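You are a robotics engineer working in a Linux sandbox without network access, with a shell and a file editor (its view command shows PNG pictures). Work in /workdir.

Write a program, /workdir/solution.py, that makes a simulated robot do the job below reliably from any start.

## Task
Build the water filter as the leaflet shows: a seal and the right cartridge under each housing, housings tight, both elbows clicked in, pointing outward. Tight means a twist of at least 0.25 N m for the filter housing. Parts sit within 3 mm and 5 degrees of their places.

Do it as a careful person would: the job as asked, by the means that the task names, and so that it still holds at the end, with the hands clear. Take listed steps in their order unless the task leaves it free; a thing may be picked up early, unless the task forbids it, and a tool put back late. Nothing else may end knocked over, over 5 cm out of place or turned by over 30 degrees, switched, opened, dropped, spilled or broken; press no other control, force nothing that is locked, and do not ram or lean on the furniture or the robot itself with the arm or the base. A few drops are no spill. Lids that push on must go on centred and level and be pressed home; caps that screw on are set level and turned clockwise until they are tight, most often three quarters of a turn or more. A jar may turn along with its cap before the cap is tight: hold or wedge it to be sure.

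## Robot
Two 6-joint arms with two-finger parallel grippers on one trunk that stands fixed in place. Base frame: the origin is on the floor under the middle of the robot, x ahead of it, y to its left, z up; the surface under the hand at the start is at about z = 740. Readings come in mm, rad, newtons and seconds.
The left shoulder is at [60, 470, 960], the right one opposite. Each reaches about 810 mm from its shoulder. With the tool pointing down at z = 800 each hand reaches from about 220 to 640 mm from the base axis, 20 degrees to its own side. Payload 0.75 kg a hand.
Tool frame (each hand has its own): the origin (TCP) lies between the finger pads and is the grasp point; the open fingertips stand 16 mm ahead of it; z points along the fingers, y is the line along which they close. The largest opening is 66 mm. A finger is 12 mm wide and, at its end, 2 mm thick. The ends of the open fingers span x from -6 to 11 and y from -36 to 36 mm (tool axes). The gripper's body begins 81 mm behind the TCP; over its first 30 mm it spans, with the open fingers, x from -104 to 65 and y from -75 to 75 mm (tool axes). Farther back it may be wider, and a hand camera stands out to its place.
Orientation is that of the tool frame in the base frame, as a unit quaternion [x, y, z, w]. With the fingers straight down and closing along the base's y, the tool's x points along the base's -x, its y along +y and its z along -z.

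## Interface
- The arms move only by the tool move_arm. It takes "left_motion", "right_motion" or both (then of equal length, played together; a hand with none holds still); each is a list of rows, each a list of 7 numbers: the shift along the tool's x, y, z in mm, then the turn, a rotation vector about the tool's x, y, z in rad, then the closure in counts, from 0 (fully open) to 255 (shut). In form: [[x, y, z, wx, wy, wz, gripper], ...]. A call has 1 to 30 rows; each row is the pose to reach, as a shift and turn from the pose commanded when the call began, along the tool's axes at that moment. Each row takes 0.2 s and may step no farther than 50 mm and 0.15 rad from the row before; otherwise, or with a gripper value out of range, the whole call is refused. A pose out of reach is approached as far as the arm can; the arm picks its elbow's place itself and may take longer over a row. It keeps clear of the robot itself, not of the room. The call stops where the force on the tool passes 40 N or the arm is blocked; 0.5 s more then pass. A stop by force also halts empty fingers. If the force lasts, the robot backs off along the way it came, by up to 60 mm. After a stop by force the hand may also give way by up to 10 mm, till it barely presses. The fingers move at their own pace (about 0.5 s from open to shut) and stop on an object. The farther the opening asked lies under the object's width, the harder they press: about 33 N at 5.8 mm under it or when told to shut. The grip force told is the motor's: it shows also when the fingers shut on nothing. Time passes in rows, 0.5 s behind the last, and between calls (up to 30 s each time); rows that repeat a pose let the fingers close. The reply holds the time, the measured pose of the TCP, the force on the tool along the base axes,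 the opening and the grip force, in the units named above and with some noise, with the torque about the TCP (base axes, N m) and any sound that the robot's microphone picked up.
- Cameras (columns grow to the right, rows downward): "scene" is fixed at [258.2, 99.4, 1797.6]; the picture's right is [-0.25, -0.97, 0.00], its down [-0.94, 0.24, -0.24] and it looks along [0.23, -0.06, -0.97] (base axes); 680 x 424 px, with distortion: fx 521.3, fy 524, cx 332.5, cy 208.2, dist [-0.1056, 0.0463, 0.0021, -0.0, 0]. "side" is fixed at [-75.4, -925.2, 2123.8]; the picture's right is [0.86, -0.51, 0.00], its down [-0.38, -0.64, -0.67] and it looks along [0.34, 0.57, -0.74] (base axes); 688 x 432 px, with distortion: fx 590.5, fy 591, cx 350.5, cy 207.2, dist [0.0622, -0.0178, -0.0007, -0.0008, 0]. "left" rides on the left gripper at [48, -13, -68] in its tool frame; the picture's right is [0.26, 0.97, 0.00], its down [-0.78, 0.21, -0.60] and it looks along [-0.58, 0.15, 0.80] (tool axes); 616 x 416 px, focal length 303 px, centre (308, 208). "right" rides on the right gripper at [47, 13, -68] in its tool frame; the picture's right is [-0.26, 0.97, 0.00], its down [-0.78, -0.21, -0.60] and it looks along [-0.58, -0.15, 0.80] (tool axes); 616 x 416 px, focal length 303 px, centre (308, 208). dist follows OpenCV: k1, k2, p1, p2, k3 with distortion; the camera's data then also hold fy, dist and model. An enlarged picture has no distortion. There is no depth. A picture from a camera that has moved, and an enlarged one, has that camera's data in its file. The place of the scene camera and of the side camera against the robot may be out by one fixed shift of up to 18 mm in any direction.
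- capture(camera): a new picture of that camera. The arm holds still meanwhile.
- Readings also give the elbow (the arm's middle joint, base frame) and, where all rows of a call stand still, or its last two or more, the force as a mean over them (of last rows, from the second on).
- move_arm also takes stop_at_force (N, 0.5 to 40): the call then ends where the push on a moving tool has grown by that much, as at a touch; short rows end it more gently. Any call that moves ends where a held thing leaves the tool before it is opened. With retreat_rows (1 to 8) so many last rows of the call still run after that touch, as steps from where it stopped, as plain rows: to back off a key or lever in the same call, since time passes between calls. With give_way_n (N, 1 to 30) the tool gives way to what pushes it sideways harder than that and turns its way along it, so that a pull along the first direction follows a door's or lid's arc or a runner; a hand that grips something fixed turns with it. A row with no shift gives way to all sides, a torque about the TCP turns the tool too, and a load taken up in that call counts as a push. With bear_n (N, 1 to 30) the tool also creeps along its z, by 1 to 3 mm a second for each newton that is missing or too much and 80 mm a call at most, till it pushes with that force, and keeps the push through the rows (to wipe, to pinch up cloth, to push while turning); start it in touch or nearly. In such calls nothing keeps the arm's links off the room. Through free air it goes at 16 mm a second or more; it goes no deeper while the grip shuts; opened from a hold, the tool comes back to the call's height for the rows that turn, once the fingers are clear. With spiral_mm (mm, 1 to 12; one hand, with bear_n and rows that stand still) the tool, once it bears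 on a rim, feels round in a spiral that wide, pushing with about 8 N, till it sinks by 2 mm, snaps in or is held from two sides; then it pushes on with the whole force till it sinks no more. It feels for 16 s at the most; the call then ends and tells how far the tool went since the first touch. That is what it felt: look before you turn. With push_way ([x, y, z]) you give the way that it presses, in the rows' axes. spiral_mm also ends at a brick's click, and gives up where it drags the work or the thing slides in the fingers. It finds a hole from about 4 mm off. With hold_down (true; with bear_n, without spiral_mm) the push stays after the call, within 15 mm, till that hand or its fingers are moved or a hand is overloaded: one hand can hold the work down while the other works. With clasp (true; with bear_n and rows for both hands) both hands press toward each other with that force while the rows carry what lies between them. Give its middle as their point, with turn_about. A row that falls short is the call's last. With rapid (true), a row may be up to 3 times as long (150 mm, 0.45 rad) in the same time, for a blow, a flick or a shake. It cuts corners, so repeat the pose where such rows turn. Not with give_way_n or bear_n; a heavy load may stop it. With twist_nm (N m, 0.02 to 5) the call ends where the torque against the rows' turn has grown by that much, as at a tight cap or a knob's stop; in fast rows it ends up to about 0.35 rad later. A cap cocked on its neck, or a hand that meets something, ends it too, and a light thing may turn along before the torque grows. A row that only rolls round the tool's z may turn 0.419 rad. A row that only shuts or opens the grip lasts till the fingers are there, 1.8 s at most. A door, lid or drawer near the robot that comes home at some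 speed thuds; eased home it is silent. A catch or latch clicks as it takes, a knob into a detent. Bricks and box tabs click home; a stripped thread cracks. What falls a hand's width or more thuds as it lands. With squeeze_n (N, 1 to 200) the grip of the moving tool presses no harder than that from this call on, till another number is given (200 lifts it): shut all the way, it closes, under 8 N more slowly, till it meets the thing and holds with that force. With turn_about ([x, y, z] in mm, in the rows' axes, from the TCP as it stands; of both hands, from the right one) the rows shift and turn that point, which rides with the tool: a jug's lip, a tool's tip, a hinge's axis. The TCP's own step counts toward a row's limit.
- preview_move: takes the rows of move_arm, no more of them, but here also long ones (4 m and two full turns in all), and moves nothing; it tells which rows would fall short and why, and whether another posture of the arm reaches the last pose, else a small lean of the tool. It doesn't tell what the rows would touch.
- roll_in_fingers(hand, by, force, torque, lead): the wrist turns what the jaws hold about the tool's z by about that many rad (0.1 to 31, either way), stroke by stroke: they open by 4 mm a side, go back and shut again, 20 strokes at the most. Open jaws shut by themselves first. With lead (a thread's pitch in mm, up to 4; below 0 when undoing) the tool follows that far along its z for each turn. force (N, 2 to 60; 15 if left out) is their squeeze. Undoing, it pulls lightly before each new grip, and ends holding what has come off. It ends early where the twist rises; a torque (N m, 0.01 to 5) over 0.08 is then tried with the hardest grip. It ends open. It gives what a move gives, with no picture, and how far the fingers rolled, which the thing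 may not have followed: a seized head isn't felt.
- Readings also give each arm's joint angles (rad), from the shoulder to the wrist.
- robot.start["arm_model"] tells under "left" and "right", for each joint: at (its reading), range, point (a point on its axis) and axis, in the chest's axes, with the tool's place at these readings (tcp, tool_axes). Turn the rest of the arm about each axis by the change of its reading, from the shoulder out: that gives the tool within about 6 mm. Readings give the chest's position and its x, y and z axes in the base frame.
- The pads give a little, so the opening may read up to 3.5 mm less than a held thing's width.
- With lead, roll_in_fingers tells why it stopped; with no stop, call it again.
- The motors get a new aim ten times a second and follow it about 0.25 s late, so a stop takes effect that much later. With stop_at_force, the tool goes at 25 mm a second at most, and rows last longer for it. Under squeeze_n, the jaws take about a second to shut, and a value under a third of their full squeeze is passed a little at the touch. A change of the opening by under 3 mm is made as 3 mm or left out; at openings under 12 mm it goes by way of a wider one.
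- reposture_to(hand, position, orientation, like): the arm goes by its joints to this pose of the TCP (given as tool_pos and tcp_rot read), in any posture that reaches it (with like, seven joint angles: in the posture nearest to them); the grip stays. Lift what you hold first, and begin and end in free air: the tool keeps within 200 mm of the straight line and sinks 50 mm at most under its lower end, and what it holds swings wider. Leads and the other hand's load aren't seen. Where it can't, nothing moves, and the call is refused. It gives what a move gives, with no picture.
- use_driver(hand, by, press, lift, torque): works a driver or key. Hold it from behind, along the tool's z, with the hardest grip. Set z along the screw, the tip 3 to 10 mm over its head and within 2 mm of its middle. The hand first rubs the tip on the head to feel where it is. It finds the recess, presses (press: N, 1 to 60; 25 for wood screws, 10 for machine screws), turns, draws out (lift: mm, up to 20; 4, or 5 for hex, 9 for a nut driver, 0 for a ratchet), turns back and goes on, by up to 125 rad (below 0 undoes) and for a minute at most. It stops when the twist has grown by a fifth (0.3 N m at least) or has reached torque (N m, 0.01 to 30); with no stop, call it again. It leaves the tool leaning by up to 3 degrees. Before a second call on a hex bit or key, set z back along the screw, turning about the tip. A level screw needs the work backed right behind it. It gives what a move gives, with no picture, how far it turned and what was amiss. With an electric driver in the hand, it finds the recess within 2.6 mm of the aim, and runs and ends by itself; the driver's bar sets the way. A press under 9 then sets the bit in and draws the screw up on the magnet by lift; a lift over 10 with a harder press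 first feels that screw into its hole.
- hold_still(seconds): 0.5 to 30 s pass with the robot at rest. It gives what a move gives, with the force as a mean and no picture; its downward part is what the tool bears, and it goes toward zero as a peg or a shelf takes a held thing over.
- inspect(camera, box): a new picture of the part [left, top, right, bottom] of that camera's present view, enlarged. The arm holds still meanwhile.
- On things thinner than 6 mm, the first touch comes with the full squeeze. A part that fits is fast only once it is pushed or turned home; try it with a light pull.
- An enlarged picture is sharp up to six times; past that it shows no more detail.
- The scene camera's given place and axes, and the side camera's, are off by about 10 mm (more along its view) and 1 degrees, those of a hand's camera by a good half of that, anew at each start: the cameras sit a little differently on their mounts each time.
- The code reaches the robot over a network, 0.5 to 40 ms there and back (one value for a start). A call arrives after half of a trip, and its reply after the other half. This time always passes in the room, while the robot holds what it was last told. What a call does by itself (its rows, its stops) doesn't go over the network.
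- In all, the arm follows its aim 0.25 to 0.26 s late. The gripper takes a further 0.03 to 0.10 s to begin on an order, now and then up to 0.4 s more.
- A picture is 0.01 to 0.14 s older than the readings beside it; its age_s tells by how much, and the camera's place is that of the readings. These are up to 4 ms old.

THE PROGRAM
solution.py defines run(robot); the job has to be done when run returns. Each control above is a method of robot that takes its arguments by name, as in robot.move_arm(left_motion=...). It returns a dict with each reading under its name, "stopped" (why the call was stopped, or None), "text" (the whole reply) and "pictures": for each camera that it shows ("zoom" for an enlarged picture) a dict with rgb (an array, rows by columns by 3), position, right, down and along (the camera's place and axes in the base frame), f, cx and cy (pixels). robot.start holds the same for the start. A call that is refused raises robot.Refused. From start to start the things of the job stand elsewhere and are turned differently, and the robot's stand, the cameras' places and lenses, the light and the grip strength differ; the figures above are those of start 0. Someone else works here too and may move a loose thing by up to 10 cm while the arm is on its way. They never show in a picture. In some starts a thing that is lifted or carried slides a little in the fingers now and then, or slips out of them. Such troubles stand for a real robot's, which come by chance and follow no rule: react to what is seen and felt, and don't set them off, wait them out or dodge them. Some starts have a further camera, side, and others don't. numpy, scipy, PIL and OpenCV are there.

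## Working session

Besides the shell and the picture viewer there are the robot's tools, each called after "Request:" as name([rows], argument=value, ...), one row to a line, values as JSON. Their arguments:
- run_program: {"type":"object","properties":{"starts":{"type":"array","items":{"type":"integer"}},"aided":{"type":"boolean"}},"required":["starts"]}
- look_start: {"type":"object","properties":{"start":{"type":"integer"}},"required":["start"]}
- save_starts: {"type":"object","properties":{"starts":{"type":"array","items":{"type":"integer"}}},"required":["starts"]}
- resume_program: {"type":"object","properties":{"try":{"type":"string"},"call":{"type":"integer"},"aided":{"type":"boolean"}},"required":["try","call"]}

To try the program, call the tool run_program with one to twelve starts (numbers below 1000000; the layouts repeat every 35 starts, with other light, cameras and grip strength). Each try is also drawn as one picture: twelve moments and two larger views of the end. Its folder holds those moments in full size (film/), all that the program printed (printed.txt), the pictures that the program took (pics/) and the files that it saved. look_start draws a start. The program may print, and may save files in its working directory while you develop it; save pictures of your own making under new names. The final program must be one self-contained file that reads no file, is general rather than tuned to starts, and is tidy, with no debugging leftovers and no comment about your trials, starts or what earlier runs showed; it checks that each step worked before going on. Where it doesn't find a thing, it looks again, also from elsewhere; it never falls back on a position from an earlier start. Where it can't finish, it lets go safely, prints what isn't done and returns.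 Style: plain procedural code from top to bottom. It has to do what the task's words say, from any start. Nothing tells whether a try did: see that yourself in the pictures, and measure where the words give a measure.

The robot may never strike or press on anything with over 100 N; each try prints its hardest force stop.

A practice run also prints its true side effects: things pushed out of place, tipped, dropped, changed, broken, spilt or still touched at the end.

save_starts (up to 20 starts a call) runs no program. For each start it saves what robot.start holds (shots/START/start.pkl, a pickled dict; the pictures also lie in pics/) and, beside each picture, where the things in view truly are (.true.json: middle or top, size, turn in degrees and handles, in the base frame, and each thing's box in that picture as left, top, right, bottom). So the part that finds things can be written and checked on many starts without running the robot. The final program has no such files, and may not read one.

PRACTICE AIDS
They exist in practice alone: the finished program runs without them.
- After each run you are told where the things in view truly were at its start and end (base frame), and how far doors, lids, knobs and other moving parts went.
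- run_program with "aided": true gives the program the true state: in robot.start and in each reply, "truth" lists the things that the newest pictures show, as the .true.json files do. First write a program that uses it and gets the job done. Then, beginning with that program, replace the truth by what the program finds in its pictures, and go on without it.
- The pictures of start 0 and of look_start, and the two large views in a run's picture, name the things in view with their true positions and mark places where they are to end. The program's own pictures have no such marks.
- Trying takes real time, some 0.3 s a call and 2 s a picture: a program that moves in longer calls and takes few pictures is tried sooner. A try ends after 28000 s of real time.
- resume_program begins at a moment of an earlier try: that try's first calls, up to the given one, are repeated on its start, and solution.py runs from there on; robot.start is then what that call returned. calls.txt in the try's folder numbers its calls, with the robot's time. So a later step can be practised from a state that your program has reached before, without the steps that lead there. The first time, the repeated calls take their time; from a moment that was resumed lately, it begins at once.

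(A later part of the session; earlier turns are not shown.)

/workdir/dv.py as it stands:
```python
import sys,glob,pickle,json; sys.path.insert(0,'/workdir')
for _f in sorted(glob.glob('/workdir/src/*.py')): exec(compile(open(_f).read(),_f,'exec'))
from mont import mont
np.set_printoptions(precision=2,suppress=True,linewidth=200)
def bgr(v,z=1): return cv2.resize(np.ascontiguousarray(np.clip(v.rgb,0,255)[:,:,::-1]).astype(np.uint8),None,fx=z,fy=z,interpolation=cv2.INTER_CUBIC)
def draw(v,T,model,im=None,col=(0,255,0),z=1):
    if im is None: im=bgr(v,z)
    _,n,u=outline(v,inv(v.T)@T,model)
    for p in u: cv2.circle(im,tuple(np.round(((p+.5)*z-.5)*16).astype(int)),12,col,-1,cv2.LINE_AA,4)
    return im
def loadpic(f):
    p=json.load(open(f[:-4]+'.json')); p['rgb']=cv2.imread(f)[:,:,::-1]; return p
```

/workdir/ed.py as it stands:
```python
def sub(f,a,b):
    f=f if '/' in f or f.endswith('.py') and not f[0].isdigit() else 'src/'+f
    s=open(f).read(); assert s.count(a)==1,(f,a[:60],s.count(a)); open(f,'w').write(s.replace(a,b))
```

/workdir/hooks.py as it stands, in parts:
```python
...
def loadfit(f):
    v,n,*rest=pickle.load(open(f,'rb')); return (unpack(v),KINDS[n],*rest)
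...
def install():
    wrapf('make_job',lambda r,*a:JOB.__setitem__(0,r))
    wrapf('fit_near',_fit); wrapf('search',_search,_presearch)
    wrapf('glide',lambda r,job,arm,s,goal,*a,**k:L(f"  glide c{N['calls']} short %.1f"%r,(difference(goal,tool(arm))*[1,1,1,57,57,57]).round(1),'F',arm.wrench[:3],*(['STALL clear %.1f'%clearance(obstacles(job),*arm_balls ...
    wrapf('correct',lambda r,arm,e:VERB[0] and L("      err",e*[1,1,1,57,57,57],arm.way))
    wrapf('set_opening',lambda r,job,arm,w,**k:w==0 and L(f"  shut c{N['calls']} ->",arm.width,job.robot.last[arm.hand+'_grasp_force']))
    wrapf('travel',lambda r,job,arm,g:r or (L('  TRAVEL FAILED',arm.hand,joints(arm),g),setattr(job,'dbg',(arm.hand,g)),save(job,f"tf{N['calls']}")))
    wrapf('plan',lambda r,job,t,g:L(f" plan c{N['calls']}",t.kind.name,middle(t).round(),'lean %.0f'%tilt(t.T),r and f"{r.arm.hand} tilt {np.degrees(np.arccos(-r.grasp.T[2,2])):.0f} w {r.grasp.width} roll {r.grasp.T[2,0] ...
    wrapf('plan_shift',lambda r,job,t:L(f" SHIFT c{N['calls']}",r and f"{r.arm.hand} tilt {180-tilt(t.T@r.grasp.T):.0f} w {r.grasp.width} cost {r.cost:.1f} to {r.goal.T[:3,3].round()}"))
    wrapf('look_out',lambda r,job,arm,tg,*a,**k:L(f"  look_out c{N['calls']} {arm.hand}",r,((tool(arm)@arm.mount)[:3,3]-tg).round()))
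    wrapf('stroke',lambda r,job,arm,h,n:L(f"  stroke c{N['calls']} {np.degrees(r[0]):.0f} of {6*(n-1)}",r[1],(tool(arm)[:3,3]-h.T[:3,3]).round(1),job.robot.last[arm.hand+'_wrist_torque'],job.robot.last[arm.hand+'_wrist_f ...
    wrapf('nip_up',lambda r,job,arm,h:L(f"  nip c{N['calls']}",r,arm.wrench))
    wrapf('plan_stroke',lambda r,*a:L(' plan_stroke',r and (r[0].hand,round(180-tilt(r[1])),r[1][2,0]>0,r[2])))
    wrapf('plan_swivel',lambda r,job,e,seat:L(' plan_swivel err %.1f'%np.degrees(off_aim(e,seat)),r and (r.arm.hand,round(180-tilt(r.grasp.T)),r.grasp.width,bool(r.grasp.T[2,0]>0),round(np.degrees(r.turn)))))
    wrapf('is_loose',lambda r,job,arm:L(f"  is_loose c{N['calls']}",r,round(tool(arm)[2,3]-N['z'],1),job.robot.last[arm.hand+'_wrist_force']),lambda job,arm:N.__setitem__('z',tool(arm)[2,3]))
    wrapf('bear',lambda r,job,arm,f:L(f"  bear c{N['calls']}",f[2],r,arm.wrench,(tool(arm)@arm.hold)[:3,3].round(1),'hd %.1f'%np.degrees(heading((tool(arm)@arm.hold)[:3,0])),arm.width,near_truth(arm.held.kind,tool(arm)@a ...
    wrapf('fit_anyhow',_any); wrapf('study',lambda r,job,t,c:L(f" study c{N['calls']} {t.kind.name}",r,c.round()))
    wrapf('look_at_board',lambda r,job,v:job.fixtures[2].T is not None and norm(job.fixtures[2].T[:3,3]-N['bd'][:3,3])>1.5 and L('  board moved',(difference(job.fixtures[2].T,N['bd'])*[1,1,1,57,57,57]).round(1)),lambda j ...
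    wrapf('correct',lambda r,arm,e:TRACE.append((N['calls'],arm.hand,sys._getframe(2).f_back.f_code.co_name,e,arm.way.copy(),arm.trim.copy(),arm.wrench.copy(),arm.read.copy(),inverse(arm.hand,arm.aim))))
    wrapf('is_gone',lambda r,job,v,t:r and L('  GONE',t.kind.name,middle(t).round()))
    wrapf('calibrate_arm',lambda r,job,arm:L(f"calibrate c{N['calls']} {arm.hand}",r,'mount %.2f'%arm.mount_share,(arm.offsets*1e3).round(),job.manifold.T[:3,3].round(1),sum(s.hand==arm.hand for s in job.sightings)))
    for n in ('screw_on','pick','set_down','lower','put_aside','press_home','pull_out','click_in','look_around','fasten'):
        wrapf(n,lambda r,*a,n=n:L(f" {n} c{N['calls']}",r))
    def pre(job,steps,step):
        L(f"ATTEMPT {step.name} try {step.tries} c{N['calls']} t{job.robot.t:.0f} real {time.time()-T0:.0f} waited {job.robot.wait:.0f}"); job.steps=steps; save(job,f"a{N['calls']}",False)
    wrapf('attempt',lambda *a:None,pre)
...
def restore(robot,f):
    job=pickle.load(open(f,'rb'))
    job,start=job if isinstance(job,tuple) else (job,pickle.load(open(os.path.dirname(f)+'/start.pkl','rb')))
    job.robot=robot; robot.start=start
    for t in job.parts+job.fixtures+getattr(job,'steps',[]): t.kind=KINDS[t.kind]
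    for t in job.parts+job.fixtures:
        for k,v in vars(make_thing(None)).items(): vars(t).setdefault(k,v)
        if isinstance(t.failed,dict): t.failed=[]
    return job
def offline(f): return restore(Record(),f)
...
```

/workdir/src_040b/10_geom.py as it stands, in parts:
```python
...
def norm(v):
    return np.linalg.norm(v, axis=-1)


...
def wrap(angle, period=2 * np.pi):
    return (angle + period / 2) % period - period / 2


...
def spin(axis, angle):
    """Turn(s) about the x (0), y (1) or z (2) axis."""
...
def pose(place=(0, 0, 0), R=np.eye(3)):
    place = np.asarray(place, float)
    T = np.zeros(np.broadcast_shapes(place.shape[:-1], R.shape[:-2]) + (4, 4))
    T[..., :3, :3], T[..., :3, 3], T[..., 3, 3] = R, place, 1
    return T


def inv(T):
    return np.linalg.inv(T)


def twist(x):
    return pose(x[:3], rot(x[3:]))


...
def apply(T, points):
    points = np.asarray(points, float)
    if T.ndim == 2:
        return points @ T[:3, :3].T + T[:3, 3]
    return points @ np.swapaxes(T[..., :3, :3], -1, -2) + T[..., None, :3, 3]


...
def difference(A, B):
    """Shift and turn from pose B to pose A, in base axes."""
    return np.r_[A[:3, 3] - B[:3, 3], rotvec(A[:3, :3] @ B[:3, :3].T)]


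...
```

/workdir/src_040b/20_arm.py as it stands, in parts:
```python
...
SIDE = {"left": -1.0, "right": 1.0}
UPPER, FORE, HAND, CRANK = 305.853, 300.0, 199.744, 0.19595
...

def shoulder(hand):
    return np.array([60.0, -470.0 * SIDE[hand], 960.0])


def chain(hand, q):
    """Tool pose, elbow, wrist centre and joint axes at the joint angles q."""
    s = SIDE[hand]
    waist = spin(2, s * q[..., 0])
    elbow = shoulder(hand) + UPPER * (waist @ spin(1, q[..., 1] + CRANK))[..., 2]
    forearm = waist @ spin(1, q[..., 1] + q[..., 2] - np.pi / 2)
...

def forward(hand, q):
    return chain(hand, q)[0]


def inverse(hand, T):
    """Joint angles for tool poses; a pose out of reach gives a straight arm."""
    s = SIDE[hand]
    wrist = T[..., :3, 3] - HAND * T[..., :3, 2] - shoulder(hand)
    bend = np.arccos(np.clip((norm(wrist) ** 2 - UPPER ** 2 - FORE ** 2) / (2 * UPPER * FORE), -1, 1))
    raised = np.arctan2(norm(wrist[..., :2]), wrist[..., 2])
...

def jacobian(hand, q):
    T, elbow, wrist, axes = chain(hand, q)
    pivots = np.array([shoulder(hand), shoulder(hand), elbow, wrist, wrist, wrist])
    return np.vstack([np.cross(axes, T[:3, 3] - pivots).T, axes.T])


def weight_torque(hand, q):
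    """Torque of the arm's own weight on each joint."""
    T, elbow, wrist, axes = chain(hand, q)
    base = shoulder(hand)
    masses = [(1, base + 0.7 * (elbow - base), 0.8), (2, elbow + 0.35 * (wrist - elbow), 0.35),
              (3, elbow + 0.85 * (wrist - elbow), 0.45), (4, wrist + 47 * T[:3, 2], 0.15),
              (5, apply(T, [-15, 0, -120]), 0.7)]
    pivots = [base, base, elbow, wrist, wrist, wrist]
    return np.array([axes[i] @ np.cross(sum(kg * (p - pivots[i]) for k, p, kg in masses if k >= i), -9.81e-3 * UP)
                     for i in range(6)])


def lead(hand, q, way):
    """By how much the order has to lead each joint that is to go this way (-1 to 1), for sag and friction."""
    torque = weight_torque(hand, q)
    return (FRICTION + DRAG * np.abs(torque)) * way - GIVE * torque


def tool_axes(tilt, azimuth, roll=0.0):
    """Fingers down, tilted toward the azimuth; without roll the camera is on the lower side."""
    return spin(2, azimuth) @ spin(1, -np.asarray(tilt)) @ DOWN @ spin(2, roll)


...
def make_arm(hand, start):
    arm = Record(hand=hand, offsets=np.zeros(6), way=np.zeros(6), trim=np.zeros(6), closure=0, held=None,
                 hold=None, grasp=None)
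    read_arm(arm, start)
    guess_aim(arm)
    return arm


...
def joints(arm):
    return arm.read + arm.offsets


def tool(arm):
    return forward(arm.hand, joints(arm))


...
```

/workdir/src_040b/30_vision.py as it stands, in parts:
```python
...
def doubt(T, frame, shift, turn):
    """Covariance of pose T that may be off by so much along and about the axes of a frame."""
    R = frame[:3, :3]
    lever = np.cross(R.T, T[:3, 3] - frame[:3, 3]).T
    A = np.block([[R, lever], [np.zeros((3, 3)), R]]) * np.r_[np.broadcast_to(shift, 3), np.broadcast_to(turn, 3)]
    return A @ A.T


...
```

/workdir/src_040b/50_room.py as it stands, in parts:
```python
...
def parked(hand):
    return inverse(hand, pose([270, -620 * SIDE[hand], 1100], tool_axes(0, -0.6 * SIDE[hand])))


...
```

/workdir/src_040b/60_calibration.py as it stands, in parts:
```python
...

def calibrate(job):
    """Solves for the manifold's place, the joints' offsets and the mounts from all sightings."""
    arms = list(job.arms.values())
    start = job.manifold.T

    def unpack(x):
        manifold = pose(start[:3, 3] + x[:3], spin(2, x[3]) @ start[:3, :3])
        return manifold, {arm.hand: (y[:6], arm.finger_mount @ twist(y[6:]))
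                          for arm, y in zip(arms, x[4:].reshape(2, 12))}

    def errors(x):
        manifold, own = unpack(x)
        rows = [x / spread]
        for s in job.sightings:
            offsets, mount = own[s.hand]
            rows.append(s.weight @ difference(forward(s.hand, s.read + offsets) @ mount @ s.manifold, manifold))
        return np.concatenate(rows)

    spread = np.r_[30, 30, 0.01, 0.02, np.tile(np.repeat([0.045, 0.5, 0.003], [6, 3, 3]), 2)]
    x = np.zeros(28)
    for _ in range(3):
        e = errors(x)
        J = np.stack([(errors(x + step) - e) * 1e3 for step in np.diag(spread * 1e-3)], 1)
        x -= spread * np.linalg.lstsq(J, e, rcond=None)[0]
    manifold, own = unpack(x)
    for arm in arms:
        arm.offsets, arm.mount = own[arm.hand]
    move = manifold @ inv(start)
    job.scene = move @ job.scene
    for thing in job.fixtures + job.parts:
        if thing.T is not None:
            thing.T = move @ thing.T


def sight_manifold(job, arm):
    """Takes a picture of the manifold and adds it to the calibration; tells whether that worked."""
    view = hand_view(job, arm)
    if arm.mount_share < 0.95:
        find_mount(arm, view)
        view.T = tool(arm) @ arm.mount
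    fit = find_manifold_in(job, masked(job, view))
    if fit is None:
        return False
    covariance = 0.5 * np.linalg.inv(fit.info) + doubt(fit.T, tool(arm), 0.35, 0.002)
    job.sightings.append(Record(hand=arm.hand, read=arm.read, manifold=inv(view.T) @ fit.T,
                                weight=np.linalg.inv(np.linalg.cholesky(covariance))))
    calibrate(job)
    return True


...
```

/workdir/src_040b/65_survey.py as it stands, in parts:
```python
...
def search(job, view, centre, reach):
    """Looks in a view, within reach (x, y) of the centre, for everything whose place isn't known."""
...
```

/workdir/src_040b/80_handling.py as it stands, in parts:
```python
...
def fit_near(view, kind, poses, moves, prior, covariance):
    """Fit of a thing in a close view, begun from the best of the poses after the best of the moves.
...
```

```bash
cd /workdir && cat ed.py && python - <<'EOF'
from ed import sub
import re
f='10_geom.py'
sub(f,'''def shoulder(hand):
    return np.array([60.0, -470.0 * SIDE[hand], 960.0])


def chain(hand, q):
    """Tool pose, elbow, wrist centre and joint axes at the joint angles q."""
    s = SIDE[hand]
    waist = spin(2, s * q[..., 0])
    elbow = shoulder(hand) + UPPER''','''def chain(stand, q):
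    """Tool pose, elbow, wrist centre and joint axes at the joint angles q; the stand is the shoulder's pose."""
    s = -np.sign(stand[1, 3])
    waist = stand[:3, :3] @ spin(2, s * q[..., 0])
    elbow = stand[:3, 3] + UPPER''')
sub(f,'''def forward(hand, q):
    return chain(hand, q)[0]


def inverse(hand, T):
    """Joint angles for tool poses; a pose out of reach gives a straight arm."""
    s = SIDE[hand]
    wrist = T[..., :3, 3] - HAND * T[..., :3, 2] - shoulder(hand)
''','''def forward(stand, q):
    return chain(stand, q)[0]


def inverse(stand, T):
    """Joint angles for tool poses; a pose out of reach gives a straight arm."""
    s, T = -np.sign(stand[1, 3]), inv(stand) @ T
    wrist = T[..., :3, 3] - HAND * T[..., :3, 2]
''')
sub(f,'''def jacobian(hand, q):
    T, elbow, wrist, axes = chain(hand, q)
    pivots = np.array([shoulder(hand), shoulder(hand), elbow, wrist, wrist, wrist])''','''def jacobian(stand, q):
    T, elbow, wrist, axes = chain(stand, q)
    pivots = np.array([stand[:3, 3], stand[:3, 3], elbow, wrist, wrist, wrist])''')
sub(f,'''def weight_torque(hand, q):
    """Torque of the arm's own weight on each joint."""
    T, elbow, wrist, axes = chain(hand, q)
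    base = shoulder(hand)''','''def weight_torque(stand, q):
    """Torque of the arm's own weight on each joint."""
    T, elbow, wrist, axes = chain(stand, q)
    base = stand[:3, 3]''')
sub(f,'def lead(hand, q, way):','def lead(stand, q, way):')
sub(f,'torque = weight_torque(hand, q)','torque = weight_torque(stand, q)')
EOF
grep -n "forward(\|inverse(\|chain(\|jacobian(\|shoulder(\|weight_torque(\|lead(\|parked(" src/*.py | cut -c1-170
```

```text
def sub(f,a,b):
    f=f if '/' in f or f.endswith('.py') and not f[0].isdigit() else 'src/'+f
    s=open(f).read(); assert s.count(a)==1,(f,a[:60],s.count(a)); open(f,'w').write(s.replace(a,b))
src/20_arm.py:17:def shoulder(hand):
src/20_arm.py:21:def chain(hand, q):
src/20_arm.py:25:    elbow = shoulder(hand) + UPPER * (waist @ spin(1, q[..., 1] + CRANK))[..., 2]
src/20_arm.py:35:def forward(hand, q):
src/20_arm.py:36:    return chain(hand, q)[0]
src/20_arm.py:39:def inverse(hand, T):
src/20_arm.py:42:    wrist = T[..., :3, 3] - HAND * T[..., :3, 2] - shoulder(hand)
src/20_arm.py:58:def jacobian(hand, q):
src/20_arm.py:59:    T, elbow, wrist, axes = chain(hand, q)
src/20_arm.py:60:    pivots = np.array([shoulder(hand), shoulder(hand), elbow, wrist, wrist, wrist])
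src/20_arm.py:64:def weight_torque(hand, q):
src/20_arm.py:66:    T, elbow, wrist, axes = chain(hand, q)
src/20_arm.py:67:    base = shoulder(hand)
src/20_arm.py:76:def lead(hand, q, way):
src/20_arm.py:78:    torque = weight_torque(hand, q)
src/20_arm.py:94:    A = np.vstack([jacobian(arm.hand, q) * weight[:, None], np.eye(6) / 0.0007])
src/20_arm.py:95:    b = np.r_[difference(T, forward(arm.hand, q)) * weight, np.zeros(6)]
src/20_arm.py:111:    arm.aim = forward(arm.hand, arm.read + lead(arm.hand, arm.read, 0.7 * arm.way))
src/20_arm.py:120:    return forward(arm.hand, joints(arm))
src/20_arm.py:146:    orders = [before + wrap(inverse(arm.hand, arm.aim) - before)]
src/20_arm.py:150:        order = q - arm.offsets + lead(arm.hand, q, arm.way) + arm.trim
src/20_arm.py:152:        probes = forward(arm.hand, np.linspace(orders[-1], order, 9))
src/20_arm.py:157:    aims = list(forward(arm.hand, np.array(orders[1:])))
src/20_arm.py:172:    path = inverse(arm.hand, np.array(poses))
src/20_arm.py:180:    J = jacobian(arm.hand, joints(arm)) * weight[:, None]
src/20_arm.py:193:    trend = (inverse(arm.hand, goal) - inverse(arm.hand, start)) * 8 / norm(change[:3])
src/20_arm.py:213:    order = inverse(arm.hand, arm.aim)
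src/20_arm.py:214:    orders = order - np.outer([0.25, 0.5, 0.75, 0.75, 0.75], YIELD * (jacobian(arm.hand, arm.read).T @ lack))
src/20_arm.py:215:    return send(job, arm, forward(arm.hand, orders))
src/50_room.py:43:    T, elbow, wrist, _ = chain(arm.hand, q)
src/50_room.py:46:    links += [elbow + t * (shoulder(arm.hand) - elbow) for t in np.linspace(0.2, 0.8, 4)]
src/50_room.py:106:    return np.concatenate([centres, apply(forward(arm.hand, q), extra[:, :3])], -2), np.r_[radii, extra[:, 3]]
src/50_room.py:121:    points = np.concatenate([apply(forward(arm.hand, q), own), centres], -2)
src/50_room.py:127:def parked(hand):
src/50_room.py:128:    return inverse(hand, pose([270, -620 * SIDE[hand], 1100], tool_axes(0, -0.6 * SIDE[hand])))
src/50_room.py:133:    T = shifted(forward(arm.hand, q) @ pose([0, 0, -back]), up * UP)
src/50_room.py:134:    while inverse(arm.hand, T)[2] < JOINT_LOW[2]:
src/50_room.py:135:        T = shifted(T, 10 * unit(shoulder(arm.hand) - T[:3, 3]))
src/50_room.py:136:    via = inverse(arm.hand, T)
src/50_room.py:146:    ways += [out + [parked(arm.hand)] + into + [goal] for out, into in zip(outs, ins)]
src/50_room.py:152:        places = forward(arm.hand, path)[:, :3, 3]
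src/50_room.py:173:    if norm(difference(forward(arm.hand, goal), tool(arm))[:3]) > 8:
src/60_calibration.py:66:            rows.append(s.weight @ difference(forward(s.hand, s.read + offsets) @ mount @ s.manifold, manifold))
src/60_calibration.py:103:    toward = heading(target - shoulder(arm.hand))
src/60_calibration.py:108:    q = inverse(arm.hand, T)
src/65_survey.py:27:    if np.abs(joints(arm) - parked(arm.hand)).max() < 0.15 or travel(job, arm, parked(arm.hand)):
src/65_survey.py:30:    return travel(job, arm, parked(arm.hand))
src/70_grasps.py:77:    q = inverse(arm.hand, ways)
src/70_grasps.py:206:    cost += 0.3 * np.abs(inverse(arm.hand, poses) - joints(arm)).max(1)
src/80_handling.py:68:    rays = (forward(arm.hand, q) @ arm.mount)[:, :3, 3] - target
src/80_handling.py:102:    arm = min(job.arms.values(), key=lambda arm: norm(shoulder(arm.hand) - centre))
src/80_handling.py:213:    return stance is not None and travel(job, arm, inverse(arm.hand, stance @ pose([0, 0, -BACK])))
src/80_handling.py:283:        if not travel(job, arm, inverse(arm.hand, shifted(stance, top * UP))):
src/80_handling.py:288:            look_out(job, goal.watcher, goal.T[:3, 3] + 0.6 * top * UP, thing, [inverse(arm.hand, stance)], k > 0)
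src/85_housings.py:15:    q = inverse(arm.hand, poses)
src/88_elbows.py:27:            costs[1:][np.abs(np.diff(inverse(arm.hand, poses @ grasp.T), axis=0)).max(1) > 0.6] = np.inf
src/90_main.py:121:        follow(job, arm, [joints(arm) - [0, 0.25, 0, 0, 0, 0], parked(arm.hand)])Traceback (most recent call last):
  File "<stdin>", line 4, in <module>
  File "/workdir/ed.py", line 3, in sub
    s=open(f).read(); assert s.count(a)==1,(f,a[:60],s.count(a)); open(f,'w').write(s.replace(a,b))
                             ^^^^^^^^^^^^^
AssertionError: ('src/10_geom.py', 'def shoulder(hand):\n    return np.array([60.0, -470.0 * SIDE', 0)
```

```bash
cd /workdir && python - <<'EOF'
from ed import sub
import re,glob
f='20_arm.py'
sub(f,'''def shoulder(hand):
    return np.array([60.0, -470.0 * SIDE[hand], 960.0])


def chain(hand, q):
    """Tool pose, elbow, wrist centre and joint axes at the joint angles q."""
    s = SIDE[hand]
    waist = spin(2, s * q[..., 0])
    elbow = shoulder(hand) + UPPER''','''def chain(stand, q):
    """Tool pose, elbow, wrist centre and joint axes at the joint angles q; the stand is the shoulder's pose."""
    s = -np.sign(stand[1, 3])
    waist = stand[:3, :3] @ spin(2, s * q[..., 0])
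    elbow = stand[:3, 3] + UPPER''')
sub(f,'''def forward(hand, q):
    return chain(hand, q)[0]


def inverse(hand, T):
    """Joint angles for tool poses; a pose out of reach gives a straight arm."""
    s = SIDE[hand]
    wrist = T[..., :3, 3] - HAND * T[..., :3, 2] - shoulder(hand)
''','''def forward(stand, q):
    return chain(stand, q)[0]


def inverse(stand, T):
    """Joint angles for tool poses; a pose out of reach gives a straight arm."""
    s, T = -np.sign(stand[1, 3]), inv(stand) @ T
    wrist = T[..., :3, 3] - HAND * T[..., :3, 2]
''')
sub(f,'''def jacobian(hand, q):
    T, elbow, wrist, axes = chain(hand, q)
    pivots = np.array([shoulder(hand), shoulder(hand), elbow, wrist, wrist, wrist])''','''def jacobian(stand, q):
    T, elbow, wrist, axes = chain(stand, q)
    pivots = np.array([stand[:3, 3], stand[:3, 3], elbow, wrist, wrist, wrist])''')
sub(f,'''def weight_torque(hand, q):
    """Torque of the arm's own weight on each joint."""
    T, elbow, wrist, axes = chain(hand, q)
    base = shoulder(hand)''','''def weight_torque(stand, q):
    """Torque of the arm's own weight on each joint."""
    T, elbow, wrist, axes = chain(stand, q)
    base = stand[:3, 3]''')
sub(f,'def lead(hand, q, way):','def lead(stand, q, way):')
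sub(f,'torque = weight_torque(hand, q)','torque = weight_torque(stand, q)')
for a in ['jacobian(arm.hand, q) * weight','difference(T, forward(arm.hand, q))','forward(arm.hand, arm.read + lead(arm.hand, arm.read,','wrap(inverse(arm.hand, arm.aim)','probes = forward(arm.hand,','list(forward(arm.hand,','order = inverse(arm.hand, arm.aim)','arm, forward(arm.hand, orders)']:
    sub(f,a,a.replace('arm.hand','arm.nominal_stand'))
sub(f,'''    arm = Record(hand=hand, offsets=np.zeros(6), way=np.zeros(6), trim=np.zeros(6), closure=0, held=None,
                 hold=None, grasp=None)
''','''    """Readings and orders go by the nominal stand; the true tool by the measured one and the joints' offsets."""
    stand = pose([60, -470 * SIDE[hand], 960])
    arm = Record(hand=hand, nominal_stand=stand, stand=stand, offsets=np.zeros(6), way=np.zeros(6), trim=np.zeros(6),
                 closure=0, held=None, hold=None, grasp=None)
''')
sub(f,'''def tool(arm):''','''def shoulder(arm):
    return arm.stand[:3, 3]


def tool(arm):''')
sub('50_room.py','''def parked(hand):
    return inverse(hand, pose([270, -620 * SIDE[hand], 1100], tool_axes(0, -0.6 * SIDE[hand])))''','''def parked(arm):
    return inverse(arm.stand, pose([270, -620 * SIDE[arm.hand], 1100], tool_axes(0, -0.6 * SIDE[arm.hand])))''')
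for g in glob.glob('src/*.py'):
    s=open(g).read()
    s=re.sub(r'\b(forward|inverse|chain|jacobian|lead)\(arm\.hand,',r'\1(arm.stand,',s)
    s=re.sub(r'\b(shoulder|parked)\(arm\.hand\)',r'\1(arm)',s)
    open(g,'w').write(s)
f='60_calibration.py'
s=open('src/'+f).read(); a=s.index('def calibrate(job)'); b=s.index('def sight_manifold')
s=s[:a]+'''def calibrate(job):
    """Solves for the manifold's place and each arm's stand, joint offsets and camera mount from all sightings."""
    start = job.manifold.T

    def unpack(x):
        manifold = pose(start[:3, 3] + x[:3], spin(2, x[3]) @ start[:3, :3])
        return manifold, {hand: (arm.nominal_stand @ twist(y[0]), y[1], arm.finger_mount @ twist(y[2]))
                          for (hand, arm), y in zip(job.arms.items(), x[4:].reshape(2, 3, 6))}

    def errors(x):
        manifold, own = unpack(x)
        rows = [x / spread]
        for s in job.sightings:
            stand, offsets, mount = own[s.hand]
            rows.append(s.weight @ difference(forward(stand, s.read + offsets) @ mount @ s.manifold, manifold))
        return np.concatenate(rows)

    spread = np.r_[30, 30, 0.01, 0.02, np.tile(ARM_SPREAD.ravel(), 2)]
    x = np.zeros(len(spread))
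    for _ in range(3):
        e = errors(x)
        J = np.stack([(errors(x + step) - e) * 1e3 for step in np.diag(spread * 1e-3)], 1)
        x -= spread * np.linalg.lstsq(J, e, rcond=None)[0]
    manifold, own = unpack(x)
    for hand, arm in job.arms.items():
        arm.stand, arm.offsets, arm.mount = own[hand]
    move = manifold @ inv(start)
    job.scene = move @ job.scene
    for thing in job.fixtures + job.parts:
        if thing.T is not None:
            thing.T = move @ thing.T


'''+s[b:]
open('src/'+f,'w').write(s)
sub(f,'''calibration

def masked''','''calibration

ARM_SPREAD = np.array([[2.0, 2.0, 2.0, 0.006, 0.007, 0.001],      # how far an arm's stand may be off,
                       [0.02, 0.008, 0.008, 0.05, 0.04, 0.05],    # its joints' readings,
                       [0.3, 0.3, 0.3, 0.002, 0.002, 0.002]])     # and its camera's mount as the fingers give it


def masked''')
sub(f,'0.5 * np.linalg.inv(fit.info) + doubt(fit.T, tool(arm), 0.35, 0.002)','0.4 * np.linalg.inv(fit.info) + doubt(fit.T, tool(arm), 0.25, 0.0012)')
sub('./hooks.py',"inverse(arm.hand,arm.aim)","inverse(arm.nominal_stand,arm.aim)")
sub('./hooks.py',"    for t in job.parts+job.fixtures:\n        for k,v","    for h,arm in job.arms.items():\n        for k in ('stand','nominal_stand'): vars(arm).setdefault(k,pose([60,-470*SIDE[h],960]))\n    for t in job.parts+job.fixtures:\n        for k,v")
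sub('./hooks.py',"(arm.offsets*1e3).round(),","(arm.offsets*1e3).round(),(difference(arm.stand,arm.nominal_stand)*[1,1,1,1e3,1e3,1e3]).round(1),")
EOF
grep -n "arm.hand" src/*.py | cut -c1-150; grep -n "nominal_stand" src/*.py | cut -c1-150; awk 'length>120{print FILENAME":"FNR": "length}' src/*.py
python - <<'EOF'
import os; os.chdir('/workdir')
from hooks import *
for run in ['runs/040_start29','runs/040_start23','runs/040_start24']:
    job=offline(sorted(glob.glob(run+'/state_a*.pkl'))[0]); t=time.time(); calibrate(job); print(time.time()-t,job.manifold.T[:3,3])
    for h,arm in job.arms.items():
        print(h,arm.offsets*1e3,difference(arm.stand,arm.nominal_stand)*[1,1,1,1e3,1e3,1e3],np.round([norm(s.weight@difference(forward(arm.stand,s.read+arm.offsets)@arm.mount@s.manifold,job.manifold.T)) for s in job.sightings if s.hand==h],1), np.abs(inverse(arm.stand,tool(arm))-joints(arm)).max())
EOF
```

```text
src/20_arm.py:87:    q = np.array(reply[arm.hand + "_joint angles"])[[0, 1, 3, 4, 5, 6]]
src/20_arm.py:88:    T = pose(reply[arm.hand + "_tool_pos"], Rotation.from_quat(reply[arm.hand + "_tcp_rot"]).as_matrix())
src/20_arm.py:93:    arm.width = reply[arm.hand + "_gripper_width"]
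src/20_arm.py:94:    arm.wrench = np.r_[reply[arm.hand + "_wrist_force"], reply[arm.hand + "_wrist_torque"]]
src/20_arm.py:97:def make_arm(hand, start):
src/20_arm.py:129:        reply = job.robot.move_arm(**{arm.hand + "_motion": rows}, **options)
src/50_room.py:128:    return inverse(arm.stand, pose([270, -620 * SIDE[arm.hand], 1100], tool_axes(0, -0.6 * SIDE[arm.hand])))
src/60_calibration.py:30:    picture = job.robot.capture(camera=arm.hand)["pictures"][arm.hand]
src/60_calibration.py:99:    job.sightings.append(Record(hand=arm.hand, read=arm.read, manifold=inv(view.T) @ fit.T,
src/60_calibration.py:121:        seen = sum(s.hand == arm.hand for s in job.sightings)
src/60_calibration.py:124:        target = apply(job.manifold.T, [0, -30 * SIDE[arm.hand], 0])
src/60_calibration.py:136:    return sum(s.hand == arm.hand for s in job.sightings) >= count - 1
src/65_survey.py:14:    job = Record(robot=robot, arms={hand: make_arm(hand, robot.start) for hand in SIDE}, sightings=[], scene=None,
src/65_survey.py:18:        view = as_view(robot.start["pictures"][arm.hand])
src/70_grasps.py:136:               * (1.5 + 1.5 * (hand == move.arm.hand) + 1.5 * np.allclose(grasp.T, move.grasp.T))
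src/80_handling.py:82:    whole = as_view(job.robot.start["pictures"][arm.hand], tool(arm) @ arm.mount)
src/80_handling.py:86:    view = masked(job, enlarge(job, arm.hand, np.r_[centre - half, centre + half], whole.T), but)
src/88_elbows.py:30:            cost = costs.min() + setback(elbow, arm.hand, grasp)
src/20_arm.py:90:    A = np.vstack([jacobian(arm.nominal_stand, q) * weight[:, None], np.eye(6) / 0.0007])
src/20_arm.py:91:    b = np.r_[difference(T, forward(arm.nominal_stand, q)) * weight, np.zeros(6)]
src/20_arm.py:100:    arm = Record(hand=hand, nominal_stand=stand, stand=stand, offsets=np.zeros(6), way=np.zeros(6), trim=np.zeros(6),
src/20_arm.py:109:    arm.aim = forward(arm.nominal_stand, arm.read + lead(arm.nominal_stand, arm.read, 0.7 * arm.way))
src/20_arm.py:148:    orders = [before + wrap(inverse(arm.nominal_stand, arm.aim) - before)]
src/20_arm.py:154:        probes = forward(arm.nominal_stand, np.linspace(orders[-1], order, 9))
src/20_arm.py:159:    aims = list(forward(arm.nominal_stand, np.array(orders[1:])))
src/20_arm.py:215:    order = inverse(arm.nominal_stand, arm.aim)
src/20_arm.py:217:    return send(job, arm, forward(arm.nominal_stand, orders))
src/60_calibration.py:62:        return manifold, {hand: (arm.nominal_stand @ twist(y[0]), y[1], arm.finger_mount @ twist(y[2]))
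0.13935351371765137 [470.57 108.79 780.  ]
left [  22.2    -8.2     7.7  -117.97   64.63   91.46] [-0.07 -4.29  0.41 14.28  2.05 -0.06] [1.3 1.9 3.3 1.6 1.6 1.8] 4.440892098500626e-16
right [ 15.88   0.25   4.34 -13.61   3.1   -7.3 ] [ 0.06  4.29  0.9  -0.25 -0.63  0.04] [0.9 1.1 1.1 1.1 1.  1.1] 4.440892098500626e-16
0.13552498817443848 [532.67  52.13 780.  ]
left [  5.73  -2.84  -1.85 -26.52  -7.53 -12.24] [-0.23 -0.33  1.12  2.44  5.68 -0.01] [1.3 1.5 1.2 1.2 3.4 2.1] 1.1102230246251565e-15
right [-19.46  -1.22  -2.86  54.58 -12.37  22.62] [ 0.22  0.33  4.1   3.57 10.63 -0.05] [0.8 1.5 3.  1.5 1.2 1.5] 3.3306690738754696e-16
0.13784122467041016 [481.61  50.53 780.  ]
left [-9.04  0.96 -0.08 11.15  3.18  6.25] [ 0.14 -0.68  0.12 -1.36 -0.43  0.02] [1.  0.9 0.9 1.2 0.9 1.2] 1.1102230246251565e-15
right [  4.5   -4.27   5.43  -6.2  -25.48 -20.85] [-0.14  0.68  0.65 -2.87  0.53  0.01] [0.7 1.  1.1 1.3 0.8 0.6] 6.661338147750939e-16
```

```bash
cd /workdir && cat > ev_slide.py <<'EOF'
from hooks import *
from multiprocessing import Pool
import re
def one(f):
    view,kind,poses,moves,prior,cov,r,caller,tr=loadfit(f)
    if kind not in CARTRIDGES+[HOUSING] or caller not in('look_at','look_at_load') or r.share>0.8: return
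    m=re.search(r'\[(.*?)\]',tr); te=np.array(m.group(1).split(),float) if m else np.full(3,np.nan)
    true=apply(r.T,kind.middle)+te; out=[]
    for d in (-36,-18,18,36):
        S=pose([0,0,d]); o=fit_near(view,kind,[T@S for T in poses],moves,prior@S,cov+doubt(prior,prior,[0,0,8],0))
        out.append((o.share,o.count,(apply(o.T,kind.middle)-apply(r.T,kind.middle))@r.T[:3,2],true-apply(o.T,kind.middle)))
    return f,kind.name[:4],caller,r.share,r.count,te,te@r.T[:3,2],out
if __name__=='__main__':
    with Pool(2) as P: res=[r for r in P.map(one,sorted(glob.glob('runs/03[78]_*/fit*.pkl')+glob.glob('runs/040_*/fit*.pkl')),20) if r]
    pickle.dump(res,open('slide_res.pkl','wb')); print(len(res))
    for f,k,c,s,n,te,ax,out in res:
        b=max(out,key=lambda o:o[0]*o[1])
        if b[0]*b[1]>1.1*s*n or abs(ax)>11: print(f[5:],k,c,'%.2f %d'%(s,n),te,'ax %.0f'%ax,'-> %.2f %d slid %.0f'%b[:3],b[3].round(1))
EOF
time python ev_slide.py
```

```text
195
037_start19/fit025.pkl hous look_at 0.59 69 [-1.5  2.  -0.7] ax -2 -> 0.63 74 slid 0 [-1.7  2.2 -0.5]
037_start19/fit044.pkl hous look_at 0.35 34 [-7.2  5.3  0.2] ax -7 -> 0.45 43 slid -1 [-6.5  6.1  0.2]
037_start22/fit023.pkl hous look_at 0.08 8 [19.1 -0.2  0.6] ax 0 -> 0.18 15 slid 31 [27.4 30.4  0.9]
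037_start22/fit025.pkl hous look_at 0.08 7 [-42.2 -97.1  -0.9] ax 91 -> 0.07 6 slid -35 [ -31.9 -130.7   -0.4]
037_start23/fit023.pkl carb look_at 0.65 96 [-1.4 -0.5  0.2] ax 0 -> 0.72 106 slid -2 [-2.4  1.2  2.3]
037_start23/fit038.pkl hous look_at 0.74 76 [-0.8  1.5 -0.8] ax 1 -> 0.86 89 slid 2 [-1.9 -0.5 -0.8]
037_start28/fit026.pkl hous look_at 0.60 61 [-0.7 -7.7  0.8] ax 8 -> 0.64 65 slid 0 [-1.2 -7.3  1. ]
037_start33/fit016.pkl carb look_at_load 0.64 81 [-2.6  1.8  0. ] ax 0 -> 0.66 86 slid -26 [-2.7  1.7 25.5]
037_start33/fit024.pkl sedi look_at 0.51 82 [-4.7  2.3  0.4] ax 0 -> 0.56 91 slid -3 [-7.2  1.8  3.6]
037_start34/fit023.pkl hous look_at 0.36 26 [ 3.4 -5.2  2.1] ax 5 -> 0.50 49 slid -35 [ -1.  -39.9   0.8]
037_start34/fit028.pkl hous look_at_load 0.79 58 [-3.9 -4.2 -0.1] ax -0 -> 0.93 67 slid -1 [-4.5 -3.8  0.4]
037_start60/fit028.pkl hous look_at 0.15 19 [-14.2 -57.    0.1] ax -59 -> 0.54 46 slid -52 [ 1.2 -7.3  0.6]
038_start10/fit014.pkl carb look_at 0.61 94 [-3.   5.8  0.4] ax 0 -> 0.67 102 slid -2 [-4.3  6.6  2.1]
038_start10/fit018.pkl sedi look_at 0.68 109 [-4.8  3.4  0.6] ax 1 -> 0.72 117 slid -3 [-5.9  5.1  3.6]
038_start10/fit022.pkl hous look_at 0.45 38 [-2.7 11.6  1.8] ax -11 -> 0.55 47 slid 4 [-4.3 15.1  3.4]
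038_start10/fit025.pkl hous look_at 0.71 84 [ 1.8  2.4 -0.6] ax -2 -> 0.81 94 slid -0 [ 2.   2.2 -0.7]
038_start10/fit045.pkl hous look_at 0.60 72 [-1.1  1.4 -0.1] ax 1 -> 0.67 80 slid -0 [-1.1  1.5 -0.3]
038_start10/fit046.pkl hous look_at 0.73 88 [-0.7  2.1 -0.2] ax 1 -> 0.76 93 slid 0 [-0.7  2.1 -0.1]
038_start11/fit038.pkl hous look_at 0.56 36 [-3.8  5.7 -0.3] ax -6 -> 0.63 40 slid -1 [-3.6  4.3 -0.7]
038_start11/fit040.pkl hous look_at 0.79 82 [-0.7  4.6 -1.3] ax 4 -> 0.85 88 slid 2 [-2.   2.5 -1.3]
038_start12/fit025.pkl hous look_at 0.69 68 [ 0.8 -1.3  2.8] ax 1 -> 0.93 91 slid -1 [ 0.3 -3.1  1.1]
038_start14/fit022.pkl hous look_at 0.51 43 [1.9 4.2 0.1] ax 2 -> 0.53 47 slid -5 [-1.3  7.8  1.3]
038_start28/fit022.pkl sedi look_at_load 0.78 67 [-1.3 -7.3 -0.4] ax -1 -> 0.86 71 slid 5 [-1.2 -7.4 -5.2]
038_start8/fit022.pkl hous look_at 0.00 0 [  7.9 -81.8   1. ] ax -82 -> 0.00 0 slid -36 [  1.6 -46.7   0.5]
038_start8/fit036.pkl hous look_at 0.36 32 [-2.7  6.1 -1.7] ax -5 -> 0.62 55 slid -1 [-1.7  6.2 -2. ]
040_start14/fit027.pkl hous look_at 0.47 49 [ 21.3 -17.4   0.1] ax -27 -> 0.83 81 slid -31 [-0.2  4.8 -0.7]
040_start17/fit028.pkl hous look_at 0.55 75 [-2.3  1.8  1.5] ax 3 -> 0.73 97 slid -1 [-3.3  1.6  1.6]
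040_start21/fit025.pkl sedi look_at_load 0.75 88 [2.9 0.9 4.9] ax 5 -> 0.85 93 slid 10 [ 2.6  1.2 -5.6]
040_start21/fit030.pkl hous look_at 0.49 26 [2.6 2.7 1.9] ax 3 -> 0.60 36 slid 11 [-8.2  0.5  2.1]
040_start23/fit013.pkl soft look_at_load 0.56 80 [-1.2 -2.1 -0.5] ax -1 -> 0.62 85 slid -5 [-2.  -2.2  4. ]
040_start24/fit028.pkl hous look_at_load 0.76 94 [ 0.1 -0.9 -0.4] ax -0 -> 0.80 99 slid 0 [ 0.1 -0.9 -0.5]
040_start27/fit049.pkl hous look_at 0.32 22 [-8.5  2.2  0.7] ax -7 -> 0.39 29 slid 3 [-11.2   1.8   2.1]
040_start27/fit051.pkl hous look_at 0.65 60 [-12.2   1.1   3.1] ax -12 -> 0.66 60 slid -1 [-11.3   1.3   2.4]
040_start28/fit013.pkl soft look_at_load 0.60 69 [ -2.   -7.  -27.7] ax -28 -> 0.92 127 slid -27 [-2.5 -6.7 -0.7]
040_start28/fit014.pkl soft look_at_load 0.51 73 [ -1.9  -8.5 -27.3] ax -27 -> 0.86 117 slid -25 [-2.8 -7.5 -2.6]
040_start28/fit015.pkl soft look_at_load 0.49 70 [ -2.2  -8.3 -27.8] ax -28 -> 0.95 130 slid -27 [-2.3 -8.2 -1.3]
040_start28/fit016.pkl soft look_at_load 0.62 74 [ -3.4  -7.3 -25.3] ax -25 -> 0.92 130 slid -25 [-3.1 -7.5 -0.4]
040_start28/fit017.pkl soft look_at_load 0.59 71 [ -3.6  -8.  -24.9] ax -25 -> 0.94 130 slid -24 [-3.4 -8.  -1. ]
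040_start28/fit018.pkl soft look_at_load 0.54 77 [ -2.3  -9.5 -22.6] ax -23 -> 0.86 127 slid -21 [-2.5 -8.7 -1.1]
040_start28/fit019.pkl soft look_at_load 0.51 74 [ -2.7  -9.1 -23.6] ax -24 -> 0.90 129 slid -22 [-2.6 -8.6 -1.9]
040_start28/fit020.pkl soft look_at_load 0.65 79 [ -4.2  -8.4 -21.7] ax -22 -> 0.94 133 slid -21 [-3.5 -8.4 -0.3]
040_start28/fit021.pkl soft look_at 0.54 76 [-14.9 -22.6  -1.1] ax -27 -> 0.90 119 slid -20 [-4.7 -5.2 -1.1]
040_start28/fit022.pkl soft look_at_load 0.40 59 [ -2.3  -7.9 -23.1] ax -23 -> 0.75 111 slid -21 [-2.2 -7.6 -1.6]
040_start28/fit023.pkl soft look_at_load 0.45 58 [ -2.9  -7.6 -23.3] ax -23 -> 0.95 113 slid -23 [-2.9 -7.4 -0.2]
040_start28/fit024.pkl soft look_at_load 0.40 59 [ -2.   -8.3 -23.1] ax -23 -> 0.74 110 slid -22 [-2.  -8.  -1.3]
040_start28/fit025.pkl soft look_at_load 0.44 57 [ -3.   -7.6 -22.6] ax -23 -> 0.95 112 slid -22 [-3.  -7.3 -0.6]
040_start28/fit026.pkl soft look_at_load 0.40 52 [ -2.8  -7.4 -23.1] ax -23 -> 0.90 105 slid -22 [-3.1 -7.3 -0.7]
040_start28/fit027.pkl soft look_at_load 0.40 59 [ -1.8  -7.8 -22.5] ax -22 -> 0.74 109 slid -21 [-1.8 -7.5 -1.2]
040_start28/fit028.pkl soft look_at 0.48 64 [-27.6  -4.2  -0.4] ax -28 -> 0.79 95 slid -23 [-4.1 -4.3 -0.3]
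040_start28/fit043.pkl hous look_at 0.64 73 [353.3 203.8  -1.8] ax -2 -> 0.73 85 slid -0 [353.5 203.6  -1.8]
real	0m21.061s
user	0m39.943s
sys	0m1.117s
```

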